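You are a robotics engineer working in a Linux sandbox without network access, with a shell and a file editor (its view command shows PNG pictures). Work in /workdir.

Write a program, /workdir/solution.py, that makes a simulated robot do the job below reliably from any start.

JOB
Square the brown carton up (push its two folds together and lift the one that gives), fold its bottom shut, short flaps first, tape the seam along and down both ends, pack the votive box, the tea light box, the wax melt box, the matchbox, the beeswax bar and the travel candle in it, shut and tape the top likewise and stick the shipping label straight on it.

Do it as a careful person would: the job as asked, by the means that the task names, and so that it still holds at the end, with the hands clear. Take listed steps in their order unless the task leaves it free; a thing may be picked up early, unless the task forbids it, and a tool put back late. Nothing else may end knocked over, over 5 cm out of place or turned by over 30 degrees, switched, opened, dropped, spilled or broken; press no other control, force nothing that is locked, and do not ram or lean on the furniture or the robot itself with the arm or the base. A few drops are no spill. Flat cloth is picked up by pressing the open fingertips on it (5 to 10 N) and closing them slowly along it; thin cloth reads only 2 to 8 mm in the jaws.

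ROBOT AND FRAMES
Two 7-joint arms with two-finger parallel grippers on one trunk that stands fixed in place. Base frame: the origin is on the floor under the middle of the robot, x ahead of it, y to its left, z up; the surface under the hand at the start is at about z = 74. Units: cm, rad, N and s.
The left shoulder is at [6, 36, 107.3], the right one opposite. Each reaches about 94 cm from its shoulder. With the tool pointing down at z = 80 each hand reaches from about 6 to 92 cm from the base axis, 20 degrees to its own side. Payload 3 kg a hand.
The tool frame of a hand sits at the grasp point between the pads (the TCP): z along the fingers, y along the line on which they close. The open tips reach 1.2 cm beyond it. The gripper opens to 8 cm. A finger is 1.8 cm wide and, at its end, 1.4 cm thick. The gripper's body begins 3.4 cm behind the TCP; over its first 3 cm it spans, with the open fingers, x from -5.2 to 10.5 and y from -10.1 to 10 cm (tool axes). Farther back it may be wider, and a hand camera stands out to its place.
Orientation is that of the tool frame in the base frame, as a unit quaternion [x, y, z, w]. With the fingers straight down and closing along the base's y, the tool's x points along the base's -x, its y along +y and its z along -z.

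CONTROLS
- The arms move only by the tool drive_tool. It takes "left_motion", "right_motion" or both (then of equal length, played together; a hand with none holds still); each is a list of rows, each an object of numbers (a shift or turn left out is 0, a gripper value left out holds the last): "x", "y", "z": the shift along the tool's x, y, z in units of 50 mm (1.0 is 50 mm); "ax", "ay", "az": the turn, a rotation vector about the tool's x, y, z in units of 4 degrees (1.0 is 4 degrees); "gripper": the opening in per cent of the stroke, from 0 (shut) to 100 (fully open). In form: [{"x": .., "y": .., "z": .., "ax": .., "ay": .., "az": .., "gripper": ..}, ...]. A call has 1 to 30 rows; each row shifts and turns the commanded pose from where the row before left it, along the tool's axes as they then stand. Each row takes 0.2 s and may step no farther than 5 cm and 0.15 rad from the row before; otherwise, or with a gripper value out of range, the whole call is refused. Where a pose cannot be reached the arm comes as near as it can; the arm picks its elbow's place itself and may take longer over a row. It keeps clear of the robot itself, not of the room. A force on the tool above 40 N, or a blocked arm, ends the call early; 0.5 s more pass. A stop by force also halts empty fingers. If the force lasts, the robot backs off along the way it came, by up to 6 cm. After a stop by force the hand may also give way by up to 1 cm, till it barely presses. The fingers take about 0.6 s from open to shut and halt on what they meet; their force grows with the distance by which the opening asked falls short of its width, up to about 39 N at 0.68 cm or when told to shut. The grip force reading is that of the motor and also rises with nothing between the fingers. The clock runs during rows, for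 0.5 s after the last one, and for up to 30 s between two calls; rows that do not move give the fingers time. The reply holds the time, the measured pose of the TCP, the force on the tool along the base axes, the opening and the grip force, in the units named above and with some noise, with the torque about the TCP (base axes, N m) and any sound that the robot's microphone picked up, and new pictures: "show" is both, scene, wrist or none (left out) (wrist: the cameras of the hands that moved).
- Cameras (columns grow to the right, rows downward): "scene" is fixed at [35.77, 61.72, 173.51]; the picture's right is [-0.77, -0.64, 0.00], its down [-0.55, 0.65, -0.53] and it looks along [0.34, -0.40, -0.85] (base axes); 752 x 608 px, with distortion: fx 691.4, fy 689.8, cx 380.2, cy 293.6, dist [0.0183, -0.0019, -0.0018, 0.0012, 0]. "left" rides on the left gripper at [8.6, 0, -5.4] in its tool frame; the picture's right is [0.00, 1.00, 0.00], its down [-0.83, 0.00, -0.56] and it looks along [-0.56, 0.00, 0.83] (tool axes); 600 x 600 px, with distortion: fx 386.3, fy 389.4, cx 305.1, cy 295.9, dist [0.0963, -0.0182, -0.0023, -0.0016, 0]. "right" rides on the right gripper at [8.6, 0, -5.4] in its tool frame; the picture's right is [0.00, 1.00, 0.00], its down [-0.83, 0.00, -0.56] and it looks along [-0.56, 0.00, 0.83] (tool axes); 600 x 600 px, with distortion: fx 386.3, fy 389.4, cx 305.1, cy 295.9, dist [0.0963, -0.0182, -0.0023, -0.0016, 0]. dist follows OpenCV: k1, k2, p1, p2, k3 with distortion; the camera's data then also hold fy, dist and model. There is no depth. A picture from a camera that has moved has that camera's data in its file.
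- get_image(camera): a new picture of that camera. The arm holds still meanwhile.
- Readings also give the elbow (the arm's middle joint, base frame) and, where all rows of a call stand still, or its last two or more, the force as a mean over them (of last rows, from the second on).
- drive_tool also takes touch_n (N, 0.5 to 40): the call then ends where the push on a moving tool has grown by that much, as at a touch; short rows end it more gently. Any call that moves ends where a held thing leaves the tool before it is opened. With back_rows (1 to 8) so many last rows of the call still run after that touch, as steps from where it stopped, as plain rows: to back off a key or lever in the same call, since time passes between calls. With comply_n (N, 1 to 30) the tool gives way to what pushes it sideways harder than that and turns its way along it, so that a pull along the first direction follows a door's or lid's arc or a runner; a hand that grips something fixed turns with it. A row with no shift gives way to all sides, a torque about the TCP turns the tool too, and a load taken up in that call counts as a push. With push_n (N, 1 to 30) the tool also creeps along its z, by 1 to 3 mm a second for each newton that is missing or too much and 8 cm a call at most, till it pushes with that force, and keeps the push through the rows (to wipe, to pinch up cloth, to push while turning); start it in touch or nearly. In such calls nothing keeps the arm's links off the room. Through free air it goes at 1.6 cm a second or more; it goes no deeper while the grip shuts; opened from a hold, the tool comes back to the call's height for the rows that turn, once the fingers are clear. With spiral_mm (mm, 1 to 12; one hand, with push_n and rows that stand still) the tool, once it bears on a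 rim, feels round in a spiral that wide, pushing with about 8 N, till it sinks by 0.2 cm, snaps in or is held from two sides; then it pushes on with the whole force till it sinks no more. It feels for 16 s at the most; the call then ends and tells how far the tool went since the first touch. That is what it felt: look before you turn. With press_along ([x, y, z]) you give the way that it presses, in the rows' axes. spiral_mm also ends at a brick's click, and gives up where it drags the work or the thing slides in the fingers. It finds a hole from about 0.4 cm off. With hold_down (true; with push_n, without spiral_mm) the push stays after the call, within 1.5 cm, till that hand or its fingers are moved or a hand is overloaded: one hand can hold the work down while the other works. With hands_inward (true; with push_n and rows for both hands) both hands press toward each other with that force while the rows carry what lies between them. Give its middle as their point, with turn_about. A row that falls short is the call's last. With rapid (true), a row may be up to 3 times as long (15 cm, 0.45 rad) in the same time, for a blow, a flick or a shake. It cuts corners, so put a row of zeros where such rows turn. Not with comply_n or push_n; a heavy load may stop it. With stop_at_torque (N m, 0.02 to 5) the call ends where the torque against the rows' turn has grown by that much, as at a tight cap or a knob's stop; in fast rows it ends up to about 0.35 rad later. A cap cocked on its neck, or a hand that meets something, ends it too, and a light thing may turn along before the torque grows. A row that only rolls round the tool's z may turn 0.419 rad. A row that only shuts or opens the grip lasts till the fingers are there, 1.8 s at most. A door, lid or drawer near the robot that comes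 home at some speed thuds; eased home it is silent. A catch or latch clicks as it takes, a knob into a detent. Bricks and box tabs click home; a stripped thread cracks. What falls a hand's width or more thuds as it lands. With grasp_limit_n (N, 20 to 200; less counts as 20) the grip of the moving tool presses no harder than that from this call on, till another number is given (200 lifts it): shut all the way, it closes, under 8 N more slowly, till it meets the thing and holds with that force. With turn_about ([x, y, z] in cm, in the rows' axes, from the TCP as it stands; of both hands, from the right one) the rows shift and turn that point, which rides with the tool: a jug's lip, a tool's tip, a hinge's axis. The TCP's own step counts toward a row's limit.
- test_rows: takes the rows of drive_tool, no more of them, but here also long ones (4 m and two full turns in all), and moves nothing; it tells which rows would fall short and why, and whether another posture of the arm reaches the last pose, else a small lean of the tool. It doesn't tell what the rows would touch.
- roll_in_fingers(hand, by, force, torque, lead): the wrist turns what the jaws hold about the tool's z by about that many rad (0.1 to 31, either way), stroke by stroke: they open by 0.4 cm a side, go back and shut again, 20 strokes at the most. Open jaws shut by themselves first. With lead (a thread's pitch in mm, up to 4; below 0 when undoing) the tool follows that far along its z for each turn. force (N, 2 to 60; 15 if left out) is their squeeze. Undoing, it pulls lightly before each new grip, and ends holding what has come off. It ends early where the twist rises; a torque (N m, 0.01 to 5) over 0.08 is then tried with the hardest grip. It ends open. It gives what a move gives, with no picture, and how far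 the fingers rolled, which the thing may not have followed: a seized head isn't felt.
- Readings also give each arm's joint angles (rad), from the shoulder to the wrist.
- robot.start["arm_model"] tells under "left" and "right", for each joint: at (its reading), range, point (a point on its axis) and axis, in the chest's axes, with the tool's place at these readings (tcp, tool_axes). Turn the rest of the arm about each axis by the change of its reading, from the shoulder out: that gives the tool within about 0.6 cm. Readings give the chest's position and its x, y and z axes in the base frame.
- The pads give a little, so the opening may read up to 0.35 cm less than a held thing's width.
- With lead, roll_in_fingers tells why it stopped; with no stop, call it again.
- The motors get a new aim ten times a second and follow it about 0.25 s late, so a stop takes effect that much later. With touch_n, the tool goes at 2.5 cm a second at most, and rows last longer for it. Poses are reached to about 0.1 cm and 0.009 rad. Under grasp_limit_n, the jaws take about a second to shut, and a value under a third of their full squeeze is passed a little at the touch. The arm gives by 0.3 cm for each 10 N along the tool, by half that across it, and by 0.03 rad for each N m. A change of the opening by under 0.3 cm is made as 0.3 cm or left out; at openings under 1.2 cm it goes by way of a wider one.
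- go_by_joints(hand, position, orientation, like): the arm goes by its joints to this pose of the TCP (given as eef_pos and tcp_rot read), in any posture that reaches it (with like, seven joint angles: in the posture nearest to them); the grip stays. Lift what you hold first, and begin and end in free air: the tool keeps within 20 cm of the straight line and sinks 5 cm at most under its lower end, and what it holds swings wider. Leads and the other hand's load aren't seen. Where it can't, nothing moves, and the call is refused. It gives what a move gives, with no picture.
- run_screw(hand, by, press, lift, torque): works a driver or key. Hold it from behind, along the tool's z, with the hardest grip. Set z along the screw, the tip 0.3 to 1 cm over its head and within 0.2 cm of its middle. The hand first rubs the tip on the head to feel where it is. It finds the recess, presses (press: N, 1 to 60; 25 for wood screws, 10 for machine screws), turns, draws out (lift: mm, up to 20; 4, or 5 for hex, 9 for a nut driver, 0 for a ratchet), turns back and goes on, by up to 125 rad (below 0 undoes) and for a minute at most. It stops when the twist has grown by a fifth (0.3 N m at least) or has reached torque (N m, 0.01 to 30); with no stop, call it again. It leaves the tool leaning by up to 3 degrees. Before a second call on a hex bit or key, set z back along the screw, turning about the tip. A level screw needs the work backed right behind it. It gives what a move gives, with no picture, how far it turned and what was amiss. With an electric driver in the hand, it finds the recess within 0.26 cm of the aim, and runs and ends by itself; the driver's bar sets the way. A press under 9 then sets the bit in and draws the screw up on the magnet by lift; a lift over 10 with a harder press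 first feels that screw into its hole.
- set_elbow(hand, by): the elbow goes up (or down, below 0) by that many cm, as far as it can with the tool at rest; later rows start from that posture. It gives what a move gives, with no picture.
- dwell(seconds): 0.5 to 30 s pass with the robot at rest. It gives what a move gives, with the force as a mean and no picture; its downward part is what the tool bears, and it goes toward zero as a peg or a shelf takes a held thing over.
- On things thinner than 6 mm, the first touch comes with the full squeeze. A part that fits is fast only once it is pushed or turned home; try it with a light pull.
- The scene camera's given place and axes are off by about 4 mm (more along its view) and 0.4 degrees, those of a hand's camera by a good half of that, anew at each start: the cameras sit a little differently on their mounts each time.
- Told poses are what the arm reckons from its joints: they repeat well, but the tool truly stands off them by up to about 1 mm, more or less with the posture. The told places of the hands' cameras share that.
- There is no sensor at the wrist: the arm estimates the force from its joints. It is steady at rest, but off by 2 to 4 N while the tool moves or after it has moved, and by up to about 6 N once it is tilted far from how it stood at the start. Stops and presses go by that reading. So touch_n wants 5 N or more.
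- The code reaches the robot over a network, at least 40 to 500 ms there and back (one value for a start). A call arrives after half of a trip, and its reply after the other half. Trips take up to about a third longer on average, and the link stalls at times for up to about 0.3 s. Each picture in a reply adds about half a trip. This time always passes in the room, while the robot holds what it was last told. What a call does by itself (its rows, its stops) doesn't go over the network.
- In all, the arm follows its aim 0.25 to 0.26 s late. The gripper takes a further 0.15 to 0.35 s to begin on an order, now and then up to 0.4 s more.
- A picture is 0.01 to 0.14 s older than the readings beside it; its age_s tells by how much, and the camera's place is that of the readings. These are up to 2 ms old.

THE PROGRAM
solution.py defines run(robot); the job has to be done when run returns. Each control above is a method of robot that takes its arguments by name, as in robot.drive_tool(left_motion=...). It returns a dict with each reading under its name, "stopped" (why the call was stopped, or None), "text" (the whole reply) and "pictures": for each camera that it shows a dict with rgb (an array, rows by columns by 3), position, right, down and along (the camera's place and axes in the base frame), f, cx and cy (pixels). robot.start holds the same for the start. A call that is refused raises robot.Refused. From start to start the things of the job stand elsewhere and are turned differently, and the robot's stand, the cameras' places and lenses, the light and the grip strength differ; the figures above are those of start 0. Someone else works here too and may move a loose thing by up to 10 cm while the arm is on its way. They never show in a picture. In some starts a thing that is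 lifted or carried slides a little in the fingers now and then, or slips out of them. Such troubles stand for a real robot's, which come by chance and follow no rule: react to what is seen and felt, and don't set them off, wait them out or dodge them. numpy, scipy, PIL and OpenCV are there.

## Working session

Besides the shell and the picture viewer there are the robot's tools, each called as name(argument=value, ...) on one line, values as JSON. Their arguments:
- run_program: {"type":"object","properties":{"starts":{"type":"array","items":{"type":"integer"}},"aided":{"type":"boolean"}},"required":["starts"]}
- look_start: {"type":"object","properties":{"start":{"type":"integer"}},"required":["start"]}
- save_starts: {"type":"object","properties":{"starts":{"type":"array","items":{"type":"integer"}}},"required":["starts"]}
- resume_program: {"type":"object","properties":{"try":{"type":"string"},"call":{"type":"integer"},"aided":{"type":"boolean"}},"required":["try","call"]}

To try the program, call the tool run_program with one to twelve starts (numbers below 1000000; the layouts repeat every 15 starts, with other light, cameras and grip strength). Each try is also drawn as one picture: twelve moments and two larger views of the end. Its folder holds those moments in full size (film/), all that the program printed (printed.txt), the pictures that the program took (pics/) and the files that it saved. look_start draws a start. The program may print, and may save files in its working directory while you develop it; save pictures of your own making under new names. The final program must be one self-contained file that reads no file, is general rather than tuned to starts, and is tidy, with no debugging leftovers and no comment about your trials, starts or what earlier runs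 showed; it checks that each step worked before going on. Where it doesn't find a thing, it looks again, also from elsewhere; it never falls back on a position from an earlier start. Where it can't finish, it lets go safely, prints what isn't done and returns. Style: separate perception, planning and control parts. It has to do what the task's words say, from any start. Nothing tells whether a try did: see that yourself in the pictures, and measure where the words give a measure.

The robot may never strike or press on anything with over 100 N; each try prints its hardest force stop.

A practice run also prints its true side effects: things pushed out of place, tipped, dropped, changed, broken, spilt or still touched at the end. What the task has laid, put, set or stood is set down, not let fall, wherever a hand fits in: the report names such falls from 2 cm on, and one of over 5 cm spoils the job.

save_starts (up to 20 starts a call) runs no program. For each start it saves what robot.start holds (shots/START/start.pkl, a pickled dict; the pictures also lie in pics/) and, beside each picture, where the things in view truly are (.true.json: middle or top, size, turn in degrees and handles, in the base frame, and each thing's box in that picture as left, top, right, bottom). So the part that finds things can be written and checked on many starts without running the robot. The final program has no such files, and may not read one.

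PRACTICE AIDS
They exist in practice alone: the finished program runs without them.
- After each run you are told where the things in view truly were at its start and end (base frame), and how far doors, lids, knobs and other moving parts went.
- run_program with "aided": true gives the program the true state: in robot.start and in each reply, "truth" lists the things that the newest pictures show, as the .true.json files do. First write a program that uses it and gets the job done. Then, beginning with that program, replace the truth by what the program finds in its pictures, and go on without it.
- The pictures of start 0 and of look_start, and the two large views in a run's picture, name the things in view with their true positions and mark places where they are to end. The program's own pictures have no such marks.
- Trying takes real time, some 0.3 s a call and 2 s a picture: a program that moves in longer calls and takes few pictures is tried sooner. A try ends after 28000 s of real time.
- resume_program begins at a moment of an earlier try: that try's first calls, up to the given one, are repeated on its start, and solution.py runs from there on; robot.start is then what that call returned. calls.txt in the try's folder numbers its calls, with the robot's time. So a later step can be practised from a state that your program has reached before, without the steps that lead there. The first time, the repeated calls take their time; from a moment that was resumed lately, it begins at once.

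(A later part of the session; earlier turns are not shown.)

View /workdir/dev/m.png

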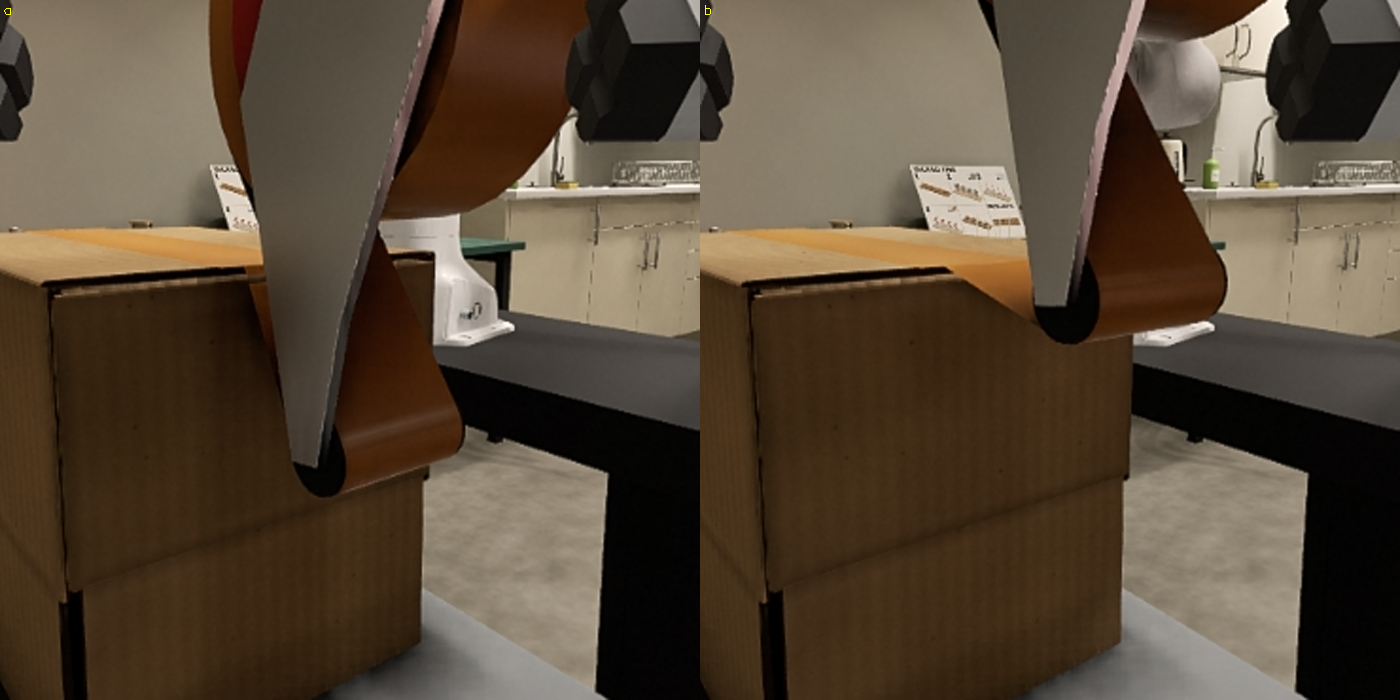

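```bash
cd /workdir; ls; ls dev runs; cat dev/core.py
```

```text
dev
pics
runs
shots
solution.py
start0
dev:
__pycache__
a.png
b.png
clear.py
core.py
dbg.py
kin.py
lib.py
m.png
m2.png
mont.py
steps.py
sum.py
t.py

runs:
002_start1
003_start1
004_start1
005_start1
006_start1
007_start1
008_start1
009_start1
010_start1
011_start1
012_start1
013_start1
014_start1
015_start1
016_start1
017_start1
018_start1
019_start1
020_start1
021_start1
022_start1
023_start1
024_start1
025_start1
026_start1
027_start1
028_start1
029_start1
030_start1
031_start1
import math

import cv2
import numpy as np
from scipy.spatial.transform import Rotation

X, Y, Z = np.eye(3)
LEFT, RIGHT = "left", "right"
TABLE = 74.0
TIP = 1.2


class Failed(Exception):
    """A step of the job could not be done."""


def unit(v):
    v = np.asarray(v, float)
    return v / np.linalg.norm(v)


def rot(axis, degrees):
    return Rotation.from_rotvec(unit(axis) * math.radians(degrees)).as_matrix()


def sin(degrees):
    return math.sin(math.radians(degrees))


def cos(degrees):
    return math.cos(math.radians(degrees))


def heading(degrees):
    return np.array([cos(degrees), sin(degrees), 0.0])


def bearing(v):
    return math.degrees(math.atan2(v[1], v[0]))


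def wrap(degrees, period=360.0):
    return (degrees + period / 2) % period - period / 2


def ramp(value, start, end):
    return float(np.clip((value - start) / (end - start), 0, 1))


def tool_axes(fingers, camera):
    """Tool frame with the fingers along one vector and the camera toward another."""
    z = unit(fingers)
    x = unit(camera - z * (z @ camera))
    return np.column_stack([x, np.cross(z, x), z])


def turn_between(a, b):
    return math.degrees(Rotation.from_matrix(a.T @ b).magnitude())


DOWN = tool_axes(-Z, -X)


class Pose:
    """A place p and an orientation R in the base frame, optionally with a jaw opening."""

    def __init__(self, p, R, jaw=None):
        self.p, self.R, self.jaw = np.asarray(p, float), R, jaw

    @staticmethod
    def placing(local, point, R, jaw=None):
        """The pose that has orientation R and puts its own point `local` at `point`."""
        return Pose(np.asarray(point, float) - R @ np.asarray(local, float), R, jaw)

    def at(self, *local):
        return self.p + self.R @ np.array(local, float)

    def local(self, point):
        return (np.asarray(point, float) - self.p) @ self.R

    def shifted(self, by):
        return Pose(self.p + by, self.R, self.jaw)

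    def turned(self, axis, degrees, about):
        Q = rot(axis, degrees)
        return Pose(about + Q @ (self.p - about), Q @ self.R, self.jaw)

    def opened(self, jaw):
        return Pose(self.p, self.R, jaw)

    def __mul__(self, other):
        return Pose(self.p + self.R @ other.p, self.R @ other.R, other.jaw)

    def inverse(self):
        return Pose(-self.p @ self.R, self.R.T)


def between(a, b, share):
    spin = Rotation.from_matrix(a.R.T @ b.R).as_rotvec()
    return Pose(a.p + (b.p - a.p) * share, a.R @ Rotation.from_rotvec(spin * share).as_matrix(), b.jaw)


class Stopped(Failed):
    """A move ended early."""


class Arms:
    """Pose-level control of both hands on top of drive_tool."""

    def __init__(self, robot):
        self.robot, self.reply = robot, robot.start
        self.aim = {hand: self.pose(hand) for hand in (LEFT, RIGHT)}

    def pose(self, hand):
        return Pose(self.reply[hand + "_eef_pos"], Rotation.from_quat(self.reply[hand + "_tcp_rot"]).as_matrix())

    def force(self, hand):
        return np.array(self.reply[hand + "_force"], float)

    def jaw(self, hand):
        return self.reply[hand + "_gripper_width"]

    def joints(self, hand):
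        return np.array(self.reply[hand + "_joint angles"], float)

    def forget_aim(self, hand):
        self.aim[hand] = self.pose(hand)

    def _rows(self, hand, poses):
        rows, last = [], self.aim[hand]
        for pose in poses:
            shift = last.local(pose.p) / 5
            spin = Rotation.from_matrix(last.R.T @ pose.R).as_rotvec() / math.radians(4)
            row = dict(zip(("x", "y", "z", "ax", "ay", "az"), map(float, np.r_[shift, spin])))
            if pose.jaw is not None:
                row["gripper"] = float(np.clip(pose.jaw * 12.5, 0, 100))
            rows.append(row)
            last = pose
        return rows

    def _fill(self, ways, step, turn):
        """Subdivide the hands' waypoints alike, so that no row is longer than asked."""
        count = max(map(len, ways.values()))
        filled, last = {hand: [] for hand in ways}, dict(self.aim)
        for k in range(count):
            goal = {hand: way[min(k, len(way) - 1)] for hand, way in ways.items()}
            rows = max(math.ceil(max(np.linalg.norm(goal[h].p - last[h].p) / step,
                                     turn_between(last[h].R, goal[h].R) / turn, 1) - 1e-6) for h in ways)
            for hand in ways:
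                filled[hand] += [between(last[hand], goal[hand], (i + 1) / rows) for i in range(rows)]
            last = goal
        return filled

    def follow(self, ways, step=4.0, turn=7.5, **options):
        """Drive each hand through its waypoints; gives why it stopped early, or None."""
        ways = self._fill(ways, step, turn)
        for first in range(0, len(next(iter(ways.values()))), 30):
            part = {hand: way[first:first + 30] for hand, way in ways.items()}
            self.reply = self.robot.drive_tool(**{h + "_motion": self._rows(h, w) for h, w in part.items()}, **options)
            short = [line for line in self.reply["text"].splitlines() if "out of reach" in line]
            why = self.reply["stopped"] or (short[0] if short else None)
            for hand, way in part.items():
                self.aim[hand] = Pose(way[-1].p, way[-1].R)
                if why or "push_n" in options:
                    self.forget_aim(hand)
            if why:
                return why
        return None

    def drive(self, ways, **options):
        """As follow, where a stop is a failure."""
        why = self.follow(ways, **options)
        if why:
            raise Stopped(why)

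    def move(self, hand, *poses, **options):
        self.drive({hand: list(poses)}, **options)

    def shift(self, hand, by, **options):
        self.move(hand, self.aim[hand].shifted(by), **options)

    def press(self, hand, poses, force, toward, **options):
        """Follow the poses while pushing in a base-frame direction."""
        along = [float(v) for v in self.aim[hand].R.T @ unit(toward)]
        self.move(hand, *poses, push_n=force, press_along=along, **options)

    def settle(self, goals, tolerance=0.12):
        """In free air: take out what the hands still miss of their goals."""
        for hand in goals:
            self.forget_aim(hand)
        off = {h: [g] for h, g in goals.items()
               if np.linalg.norm(g.p - self.aim[h].p) > tolerance or turn_between(g.R, self.aim[h].R) > 0.6}
        if off:
            self.drive(off)
        for hand, goal in goals.items():
            if np.linalg.norm(goal.p - self.pose(hand).p) > 0.6 or turn_between(goal.R, self.pose(hand).R) > 3:
                self.forget_aim(hand)
                raise Stopped(f"the {hand} hand does not reach {np.round(goal.p)}")

    def travel(self, ways, **options):
        """A move through free air that ends exactly at its goals."""
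        self.drive(ways, **options)
        self.settle({hand: way[-1] for hand, way in ways.items()})

    def set_jaw(self, hand, width, **options):
        self.follow({hand: [self.aim[hand].opened(width)]}, **options)

    def rest(self, seconds=0.5):
        self.reply = self.robot.dwell(seconds=seconds)

    def picture(self, camera):
        self.shot = self.robot.get_image(camera=camera)
        return self.shot["pictures"][camera]
```

```bash
cd /workdir; cat dev/dbg.py dev/steps.py; cat solution.py
```

```text
from core import *
import traceback
QUIET=set()
def things(r):
    T=r.get('truth',[]); return {t['name']:t for t in (T['things'] if isinstance(T,dict) else T)}
def rep(a,tag=''):
    o=[f"[{tag}]"]
    for h in (LEFT,RIGHT):
        P=a.pose(h); F=a.force(h); p=P.p
        o.append(f"{h[0].upper()} {p[0]:.1f},{p[1]:.1f},{p[2]:.1f} e{np.linalg.norm(p-a.aim[h].p):.1f}/{turn_between(P.R,a.aim[h].R):.0f} F{F[0]:.0f},{F[1]:.0f},{F[2]:.0f} w{a.jaw(h):.1f}")
    print(' '.join(o),[l[:90] for l in a.reply['text'].split('\n') if not l.startswith(('left','right','chest','clock','stops so far','taken'))] or '')
def ang(a,tag='',cams=('scene',),r=True):
    if r: rep(a,tag)
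    seen={}
    for c in cams: a.picture(c); seen.update(things(a.shot))
    o=[]
    for n,t in seen.items():
        if 'now' in t:
            if ('wall' in n and 'back' not in n) or ('flap' in n and abs(t['now'])>2.5 and not QUIET & {n.split()[3]}):
                o.append(''.join(w[0] if w not in('back','bottom') else w[:2] for w in n.split()[2:])+f"={t['now']:.0f}")
        elif n=='brown carton': o.append(f"C{t['centre']} y{t['yaw']:.0f} t{t['tilt']}")
    print('   ',' '.join(sorted(o))); return seen
def snap(a,cam,name):
    pic=a.picture(cam); cv2.imwrite(name+'.png',pic['rgb'][...,::-1]); return pic
def guarded(f):
    def run(robot):
        a=Arms(robot)
        try: f(a)
        except Failed as e:
            print('FAILED',str(e)[:160],[f'{t.name}:{t.lineno}' for t in traceback.extract_tb(e.__traceback__)][1:-1]); ang(a,'fail')
    return run
def true_box(a,seen=None):
    "standing carton: Pose on the table under the middle, x = long axis (toward +y), and skew"
    if seen is None:
        a.picture('scene'); seen=things(a.shot)
    c=seen['brown carton']; t=np.array(seen['brown carton inside']['top']); yaw=wrap(c['yaw']-90,180)+90
    w=[s['now'] for n,s in seen.items() if n.endswith(('left wall','right wall'))]
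    th=w[0] if w else 180-seen['brown carton back wall']['now']
    return Pose([t[0],t[1],TABLE],rot(Z,yaw)),th
def said(r): return ' | '.join(l[:330] for l in r['text'].split('\n') if not l.startswith(('left_','right_','chest','clock','stops so far','taken')) and 'joints allow' not in l)
def test(a,ways,tag=''):
    r=a.robot.test_rows(**{h+'_motion':a._rows(h,w) for h,w in a._fill(ways,12,25).items()}); print('T',tag,said(r))
from core import *
from dbg import *

LONG, SHORT, DEPTH, FLAP, CARD = 22.0, 16.0, 10.2, 8.0, 0.35


def open_folds(arms, hinge, axis, lane=0.0, slide=0.0):
    """hinge: middle of the crease between front and right wall; axis: along the tube, bottom to top."""
    across = np.cross(Z, axis)
    base = hinge * [1, 1, 0] + lane * axis
    stop = Pose(base + (LONG + 1.5) * across + (TABLE + TIP + 0.1) * Z, tool_axes(-Z, across), 0)
    push = Pose(base - (SHORT + 1.5) * across + (TABLE + TIP + 0.15) * Z, tool_axes(-Z, -across), 0)
    arms.travel({LEFT: [stop.shifted(20 * Z), stop.shifted(3 * Z)], RIGHT: [push.shifted(20 * Z), push.shifted(3 * Z)]})
    arms.drive({LEFT: [stop], RIGHT: [push]}, step=1)
    arms.shift(RIGHT, 1.2 * across, step=0.5)
    arms.press(RIGHT, [arms.aim[RIGHT]] * 12, 29, across)
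    arms.press(RIGHT, [arms.aim[RIGHT].shifted(2 * Z)], 29, across, step=0.15)
    ang(arms, 'gave')

    def swing(start, end, force):
        def fold(angle):
            return SHORT * (sin(angle) * Z - cos(angle) * across)
        here = arms.aim[RIGHT]
        way = [here.shifted(fold(a) - fold(start)) for a in np.linspace(start, end, int(abs(end - start) / 2) + 2)[1:]]
        if force:
            arms.press(RIGHT, way, force, across)
        else:
            arms.move(RIGHT, *way)
        ang(arms, end)

    swing(8.5, 22, 16)
    swing(22, 46, 9)
    arms.shift(LEFT, 0.3 * Z, step=0.2)
    by = slide * axis - 12 * across
    arms.drive({hand: [arms.aim[hand].shifted(by)] for hand in (LEFT, RIGHT)}, step=1)
    ang(arms, 'shift')
    corner = arms.aim[LEFT].at(-0.9, 0, TIP)
    arms.move(LEFT, *[arms.aim[LEFT].turned(axis, -t, corner).shifted(max(0, 1.8 * sin(t) - 0.25) * Z - 1.2 * sin(t) * across)
                      for t in np.linspace(4, 28, 7)])
    ang(arms, 'tilt')
    swing(48, 80, 8)
    swing(80, 92, None)
    here = arms.aim[RIGHT]
    swing(92, 60, None)
    swing(60, 46, None)
    arms.shift(RIGHT, 6 * Z - 3 * across)
    ang(arms, 'released')


def hook_pose(hinge, axis, angle, sink=0.0):
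    """The right hand over the raised fold: one fingertip on the back wall, the other outside the right wall."""
    across, lean, half = np.cross(Z, axis), 20, 2.0
    fingers, closing = sin(lean) * across - cos(lean) * Z, cos(lean) * across + sin(lean) * Z
    fold = hinge + SHORT * (sin(angle) * Z - cos(angle) * across)
    inner, outer = TIP * fingers + half * closing, TIP * fingers - half * closing
    height = fold[2] + CARD - sink - inner[2]
    drop = fold[2] - (height + outer[2])
    by_tip = -CARD / sin(angle) + drop * cos(angle) / sin(angle) - outer @ across
    by_pad = -CARD * sin(angle) - outer @ across + (drop + CARD * 0.5) * sin(lean) / cos(lean)
    return Pose(fold * [1, 1, 0] + min(by_tip, by_pad) * across + height * Z, tool_axes(fingers, -axis), 2 * half)


def stand_up(arms, hinge, axis, place):
    """Pinch the back bottom flap of the lying tube and stand it, bottom up, at `place` (x axis = long axis)."""
    across = np.cross(Z, axis)
    crease = hinge + LONG / 2 * across + (SHORT + CARD / 2) * Z - DEPTH / 2 * axis
    pinch = Pose(crease - (FLAP - 1.6) * axis, tool_axes(axis, -across), 5)
    arms.travel({RIGHT: [arms.aim[RIGHT].shifted(8 * Z), Pose(pinch.p - 8 * axis + 8 * Z, pinch.R, 5), pinch.shifted(-5 * axis)]})
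    arms.move(RIGHT, pinch, step=1.5)
    arms.set_jaw(RIGHT, 0)
    ang(arms, 'pinched')
    arms.move(RIGHT, pinch.opened(None).shifted(16 * Z), step=2)
    ang(arms, 'lifted')
    side = place.R[:, 1]
    crease = place.p - SHORT / 2 * side + (FLAP + DEPTH) * Z
    stood = Pose(crease + (FLAP - 1.6) * Z - CARD / 2 * side, tool_axes(-Z, -place.R[:, 0]))
    hanging = stood.turned(place.R[:, 0], 3, crease)
    arms.move(RIGHT, Pose(arms.aim[RIGHT].p, tool_axes(-Z, -across)), hanging.shifted(6 * Z), step=2, turn=6)
    ang(arms, 'hanging')
    arms.move(RIGHT, hanging, stood, step=1, turn=4)
    ang(arms, 'stood')
    arms.set_jaw(RIGHT, 4)
    arms.shift(RIGHT, 8 * Z)
    ang(arms, 'free')


def on_flap(crease, inward, R, angle, reach, jaw=0.0):
    """The pose whose shut fingertips touch the outer face of a flap, `reach` from its crease."""
    along, normal = cos(angle) * Z + sin(angle) * inward, sin(angle) * Z - cos(angle) * inward
    corners = np.array([[x, y, TIP] for x in (-0.9, 0.9) for y in (-1.4, 1.4)]) @ R.T
    corner = corners[np.argmin(corners @ normal)]
    side = np.cross(Z, inward)
    return Pose(crease + reach * along + CARD * normal - (corner - side * (corner @ side)), R, jaw)


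def shut_long_flaps(arms, rim):
    """rim: pose in the middle of the long flaps' creases, x along the seam (to the left), y toward the robot."""
    e1, e2 = rim.R[:, 0], rim.R[:, 1]
    hold = Pose.placing([0, 0, TIP], rim.at(0, 3.6, -0.3), rot(e1, -4) @ tool_axes(-Z, e2), 8)
    crease = rim.at(0, -SHORT / 2, 0)
    pinch = Pose(rim.at(-LONG / 2 + 0.6, -SHORT / 2 - CARD / 2, 6), tool_axes(e1, Z), 4)
    arms.travel({LEFT: [hold.shifted(14 * Z)], RIGHT: [pinch.shifted(-8 * e1 + 6 * Z)]})
    arms.move(LEFT, hold.shifted(4 * Z), hold, step=1.5)
    arms.move(RIGHT, pinch.shifted(-5 * e1), pinch, step=2)
    arms.set_jaw(RIGHT, 0)
    ang(arms, 'pinched')
    pinch = pinch.opened(None)
    arms.move(RIGHT, *[pinch.turned(e1, -a, crease) for a in range(5, 51, 5)])
    ang(arms, 50)
    straddle = Pose.placing([0, 0, TIP], rim.at(0, 6, 5.3), tool_axes(-Z, e1), 8)
    arms.move(LEFT, hold.shifted(11 * Z), straddle.shifted(6 * Z))
    arms.move(RIGHT, *[pinch.turned(e1, -a, crease) for a in (54, 58, 62)])
    ang(arms, 62)
    arms.move(LEFT, straddle, straddle.shifted(-6 * e2), step=1)
    ang(arms, 'across')
    leaning = rot(e2, 30) @ straddle.R
    arms.move(LEFT, Pose.placing([0.9, 0, TIP], rim.at(3.5, 0, 2.7), leaning), step=0.7, turn=4)
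    ang(arms, 'down')
    arms.set_jaw(RIGHT, 1.6)
    arms.shift(RIGHT, -6 * e1, step=1.5)
    arms.move(LEFT, Pose.placing([0.9, 0, TIP], rim.at(3.5, 0, 0.2), leaning), step=0.5)
    ang(arms, 'flat')
    arms.press(LEFT, [arms.aim[LEFT]] * 6, 20, -Z, hold_down=True)
    ang(arms, 'held')


ROLLER_RADIUS = 1.15
ROLLER = np.array([14.2, -5.1, 0.0])
GUN_GRASP = Pose(np.array([-4.2, -1.7, 0.0]) - ROLLER, DOWN)


def gun_pose(roller, travel, slope):
    """The hand that holds the roller at a point, the handle leading and `slope` degrees above level."""
    u, v = -cos(slope) * travel - sin(slope) * Z, -sin(slope) * travel + cos(slope) * Z
    return Pose(roller, np.column_stack([u, v, np.cross(u, v)])) * GUN_GRASP
import sys
sys.path.insert(0,'/workdir/dev')
from steps import *
import lib
@guarded
def run(arms):
    print(arms.reply['text'][-300:])
    p,R=lib.look_pose([80,34,95],[65,15,90],[0,0,-1])
    test(arms,{LEFT:[Pose(p,R)]})
    arms.move(LEFT,Pose(p+[0,14,0],R),Pose(p,R)); snap(arms,'left','a')
    arms.shift(RIGHT,5*Z+2*Y,step=1); rep(arms); snap(arms,'left','b')
```

```bash
cd /workdir; for n in 019 021 026 027 028 029 030; do echo "=== $n"; cat runs/${n}_start1/solution.py | tail -n +4; done
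```

```text
=== 019
@guarded
def run(a):
    hinge=np.array([67.9,-4.8,74.3]); axis=X; across=Y
    def arc(a0,a1,sink=0): return [hook_pose(hinge,axis,t,sink) for t in np.linspace(a0,a1,int(abs(a1-a0)/2.5)+2)[1:]]
    def pressed(a0,a1,f):
        d=a.aim[RIGHT].p-hook_pose(hinge,axis,a0).p
        a.press(RIGHT,[p.shifted(d) for p in arc(a0,a1)],f,-Z)
    a.press(RIGHT,[a.aim[RIGHT]]*6,20,-Z)
    a.shift(LEFT,1.5*Y+0.3*Z,step=0.5); ang(a,'back')
    pressed(78,92,20); ang(a,92)
    a.move(LEFT,a.aim[LEFT].shifted(8*Y+10*Z),Pose([55,42,102],DOWN))
    pressed(92,105,12)
    a.move(RIGHT,*arc(105,120,0.1),*arc(120,138,0.0)); ang(a,138)
    a.move(RIGHT,*arc(138,110,0)); ang(a,110)
    a.move(RIGHT,*arc(110,95,-0.2)); ang(a,95)
    a.shift(RIGHT,-2*Y+1*Z,step=0.4); a.shift(RIGHT,5*Z); s=ang(a,'rel')
    c=np.array(s['brown carton']['centre']); 
    stand_up(a,c-11*Y+0.1*Z,X,Pose([66,5,74],rot(Z,-20)))
=== 021
@guarded
def run(a):
    B=Pose([64.15,3.1,74],rot(Z,90)); e1,e2=B.R[:,0],B.R[:,1]
    def P(h,phi,d):
        s=1 if h==LEFT else -1
        R=rot(e2,30*s)@tool_axes(-Z,e2*cos(30)+s*e1*sin(30))
        return on_flap(B.at(s*11,-1,17.8),-s*e1,R,phi,d)
    H=(LEFT,RIGHT)
    last=135
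    for t in (150,160,100,60):
        a.drive({h:[P(h,p,3.2) for p in np.linspace(last,t,int(abs(t-last)/4)+1)[1:]] for h in H}); last=t
        if t!=100: ang(a,t)
    a.drive({h:[a.aim[h].shifted(14*Z+(8 if h==LEFT else -8)*Y)] for h in H})
    def Q(h,phi,d):
        s=1 if h==LEFT else -1
        R=rot(e1,-40 if h==LEFT else 5)@tool_axes(-Z,s*e2)
        return on_flap(B.at(s*1,s*8,18.2),-s*e2,R,phi,d)
    g=Q(RIGHT,-15,5).shifted(8*Z)
    a.move(RIGHT,Pose(a.aim[RIGHT].p,tool_axes(-Z,-Y)),Pose(g.p-10*Y,g.R))
    a.travel({h:[Q(h,-15,5).shifted(8*Z),Q(h,-15,5)] for h in H}); ang(a,'ready'); print(a.joints(RIGHT),a.joints(LEFT))
    last=-15
    for t in (15,30,50,70,90):
        a.drive({h:[Q(h,p,5) for p in np.linspace(last,t,int(abs(t-last)/4)+1)[1:]] for h in H}); last=t
        ang(a,t)
=== 026
@guarded
def run(arms):
    rim=Pose([64.2,3.1,92.2],rot(Z,90.7))
    e1, e2 = rim.R[:, 0], rim.R[:, 1]
    crease = rim.at(0, -SHORT / 2, 0)
    pinch = Pose(rim.at(-LONG / 2 + 0.6, -SHORT / 2 - CARD / 2, 6), tool_axes(e1, Z))
    def S(phi,d=4.2): return Pose.placing([0,0,TIP],rim.at(-1,8+CARD*cos(phi)-d*sin(phi)-4,d*cos(phi)+CARD*sin(phi)),tool_axes(-Z,e1),8)
    arms.move(LEFT,S(-15).shifted(6*Z),S(-15),step=2)
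    last=-15
    for t in (10,20,30,40,55,70):
        arms.move(LEFT,*[S(p) for p in np.linspace(last,t,int((t-last)/5)+1)[1:]]); last=t; ang(arms,t)
    arms.set_jaw(RIGHT, 1.6)
    arms.shift(RIGHT, -6 * e1, step=1.5)
    arms.move(LEFT,S(78),S(85),S(90)); ang(arms,90)
    arms.press(LEFT, [arms.aim[LEFT]] * 6, 20, -Z, hold_down=True)
    ang(arms, 'held')
=== 027
@guarded
def run(arms):
    rim=Pose([64.8,2.9,92.2],rot(Z,88))
    e1, e2 = rim.R[:, 0], rim.R[:, 1]
    arms.move(RIGHT,arms.aim[RIGHT].shifted(-6*Y+6*Z),Pose([68,-24,100],rot(Z,10)@DOWN,6))
    leaning = rot(e2, 30) @ tool_axes(-Z,e1)
    arms.shift(LEFT,6.3*Z,step=1); ang(arms,'up')
    arms.move(LEFT,Pose.placing([0.9, 0, TIP], rim.at(6, 0, 7), leaning))
    arms.move(LEFT,Pose.placing([0.9, 0, TIP], rim.at(6, 0, 0.3), leaning),step=0.7)
    arms.press(LEFT, [arms.aim[LEFT]] * 8, 24, -Z, hold_down=True)
    s=ang(arms, 'held')
    G=Pose([73.9,-19.2,76.9],rot(Z,10)); g=Pose(G.at(*ROLLER),G.R)*GUN_GRASP
    arms.travel({RIGHT:[g.shifted(8*Z)]}); arms.move(RIGHT,g,step=1.5); rep(arms,'at')
    arms.set_jaw(RIGHT,0); rep(arms,'grip'); print(arms.reply['right_torque'])
    arms.move(RIGHT,g.shifted(3*Z),step=1)
    arms.move(RIGHT,g.shifted(28*Z-4*Y),step=2.5); ang(arms,'lift',('scene','right'))
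    B,th=true_box(arms,s); e1=B.R[:,0]
    p=gun_pose(B.at(-11.4-1.15-3,0,14),e1,88)
    test(arms,{RIGHT:[p.shifted(5*Z-5*e1),p]})
    arms.travel({RIGHT:[p.shifted(5*Z-5*e1),p]},step=2.5,turn=5); s=ang(arms,'ready',('scene','left'))
    print(s.get('red tape gun'),list(s))
=== 028
@guarded
def run(arms):
    rim=Pose([64.75-0.8,2.9,92.4],rot(Z,88))
    e1, e2 = rim.R[:, 0], rim.R[:, 1]
    def g(s,h,th): return gun_pose(rim.at(s,0,h),e1,th)
    def look(t):
        s=ang(arms,t,('scene','left')); print([ (n,v) for n,v in s.items() if 'tape' in n and 'gun' not in n] or '',end='')
    arms.move(RIGHT,g(-13.2,-4.5,88),step=0.6)
    arms.press(RIGHT,[arms.aim[RIGHT]]*10,8,e1); print(said(arms.reply)); look('wall')
    arms.press(RIGHT,[arms.aim[RIGHT].shifted(3.6*Z)],8,e1,step=0.3); print(said(arms.reply)); look('edge')
    r=(arms.aim[RIGHT]*GUN_GRASP.inverse()).p; print(rim.local(r))
    s0=rim.local(r)[0]+1.15
    arms.move(RIGHT,*[g(s0-1.15*cos(t),1.05*sin(t),88-t/6) for t in (0,22,45,68,90)],g(s0+0.6,1.05,70),step=0.4,turn=3); look('top')
    arms.press(RIGHT,[arms.aim[RIGHT]]*4+[arms.aim[RIGHT].shifted(6*e1)],12,-Z,step=0.4); print(said(arms.reply)); look('run')
    r=(arms.aim[RIGHT]*GUN_GRASP.inverse()).p; print(rim.local(r))
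=== 029
@guarded
def run(arms):
    rim=Pose([64.75-0.8,2.9,92.4],rot(Z,88))
    e1, e2 = rim.R[:, 0], rim.R[:, 1]
    def g(s,h,th): return gun_pose(rim.at(s,0,h),e1,th)
    def rol(): return rim.local((arms.pose(RIGHT)*GUN_GRASP.inverse()).p)
    def look(t):
        print(np.round(rol(),2),end=''); s=ang(arms,t)
    look('s')
    arms.shift(LEFT,3*Z+1*Y,step=0.6); look('letgo')
    arms.move(LEFT,arms.aim[LEFT].shifted(6*Z+25*Y),Pose([55,52,104],DOWN))
    s,_,h=rol()
    arms.press(RIGHT,[g(2,h,55)],12,-Z,step=0.8); look('mid')
    s,_,h=rol()
    arms.press(RIGHT,[g(10.3,h,30)],12,-Z,step=0.8); look('end')
    s,_,h=rol()
    arms.move(RIGHT,*[g(11.2+1.15*sin(t),h-1.15+1.15*cos(t),30) for t in (0,30,60,90)],step=0.4); look('corner')
    arms.move(RIGHT,g(12.2,-4.5,30),step=0.4); look('down')
    for th in (40,50,60):
        arms.move(RIGHT,g(12.2,-4.5,th),turn=3); look(th)
    arms.shift(RIGHT,3*e1,step=0.6); look('away')
=== 030
@guarded
def run(arms):
    rim=Pose([64.75-0.8,2.9,92.4],rot(Z,88))
    e1, e2 = rim.R[:, 0], rim.R[:, 1]
    def g(s,h,th): return gun_pose(rim.at(s,0,h),e1,th)
    def rol(): return rim.local((arms.pose(RIGHT)*GUN_GRASP.inverse()).p)
    def look(t):
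        print(np.round(rol(),2),end=''); s=ang(arms,t)
    QUIET.add('bottom')
    s,_,h=rol()
    arms.press(RIGHT,[g(10.3,h,30)],12,-Z,step=0.8); look('end')
    s,_,h=rol()
    arms.move(RIGHT,*[g(11.2+1.15*sin(t),h-1.15+1.15*cos(t),30) for t in (0,30,60,90)],step=0.4); look('corner')
    arms.move(RIGHT,g(12.2,-4.5,30),step=0.4); look('down')
    for th in (40,50,60):
        arms.move(RIGHT,g(12.2,-4.5,th),turn=3); look(th)
    arms.shift(RIGHT,3*e1,step=0.6); look('away')
```

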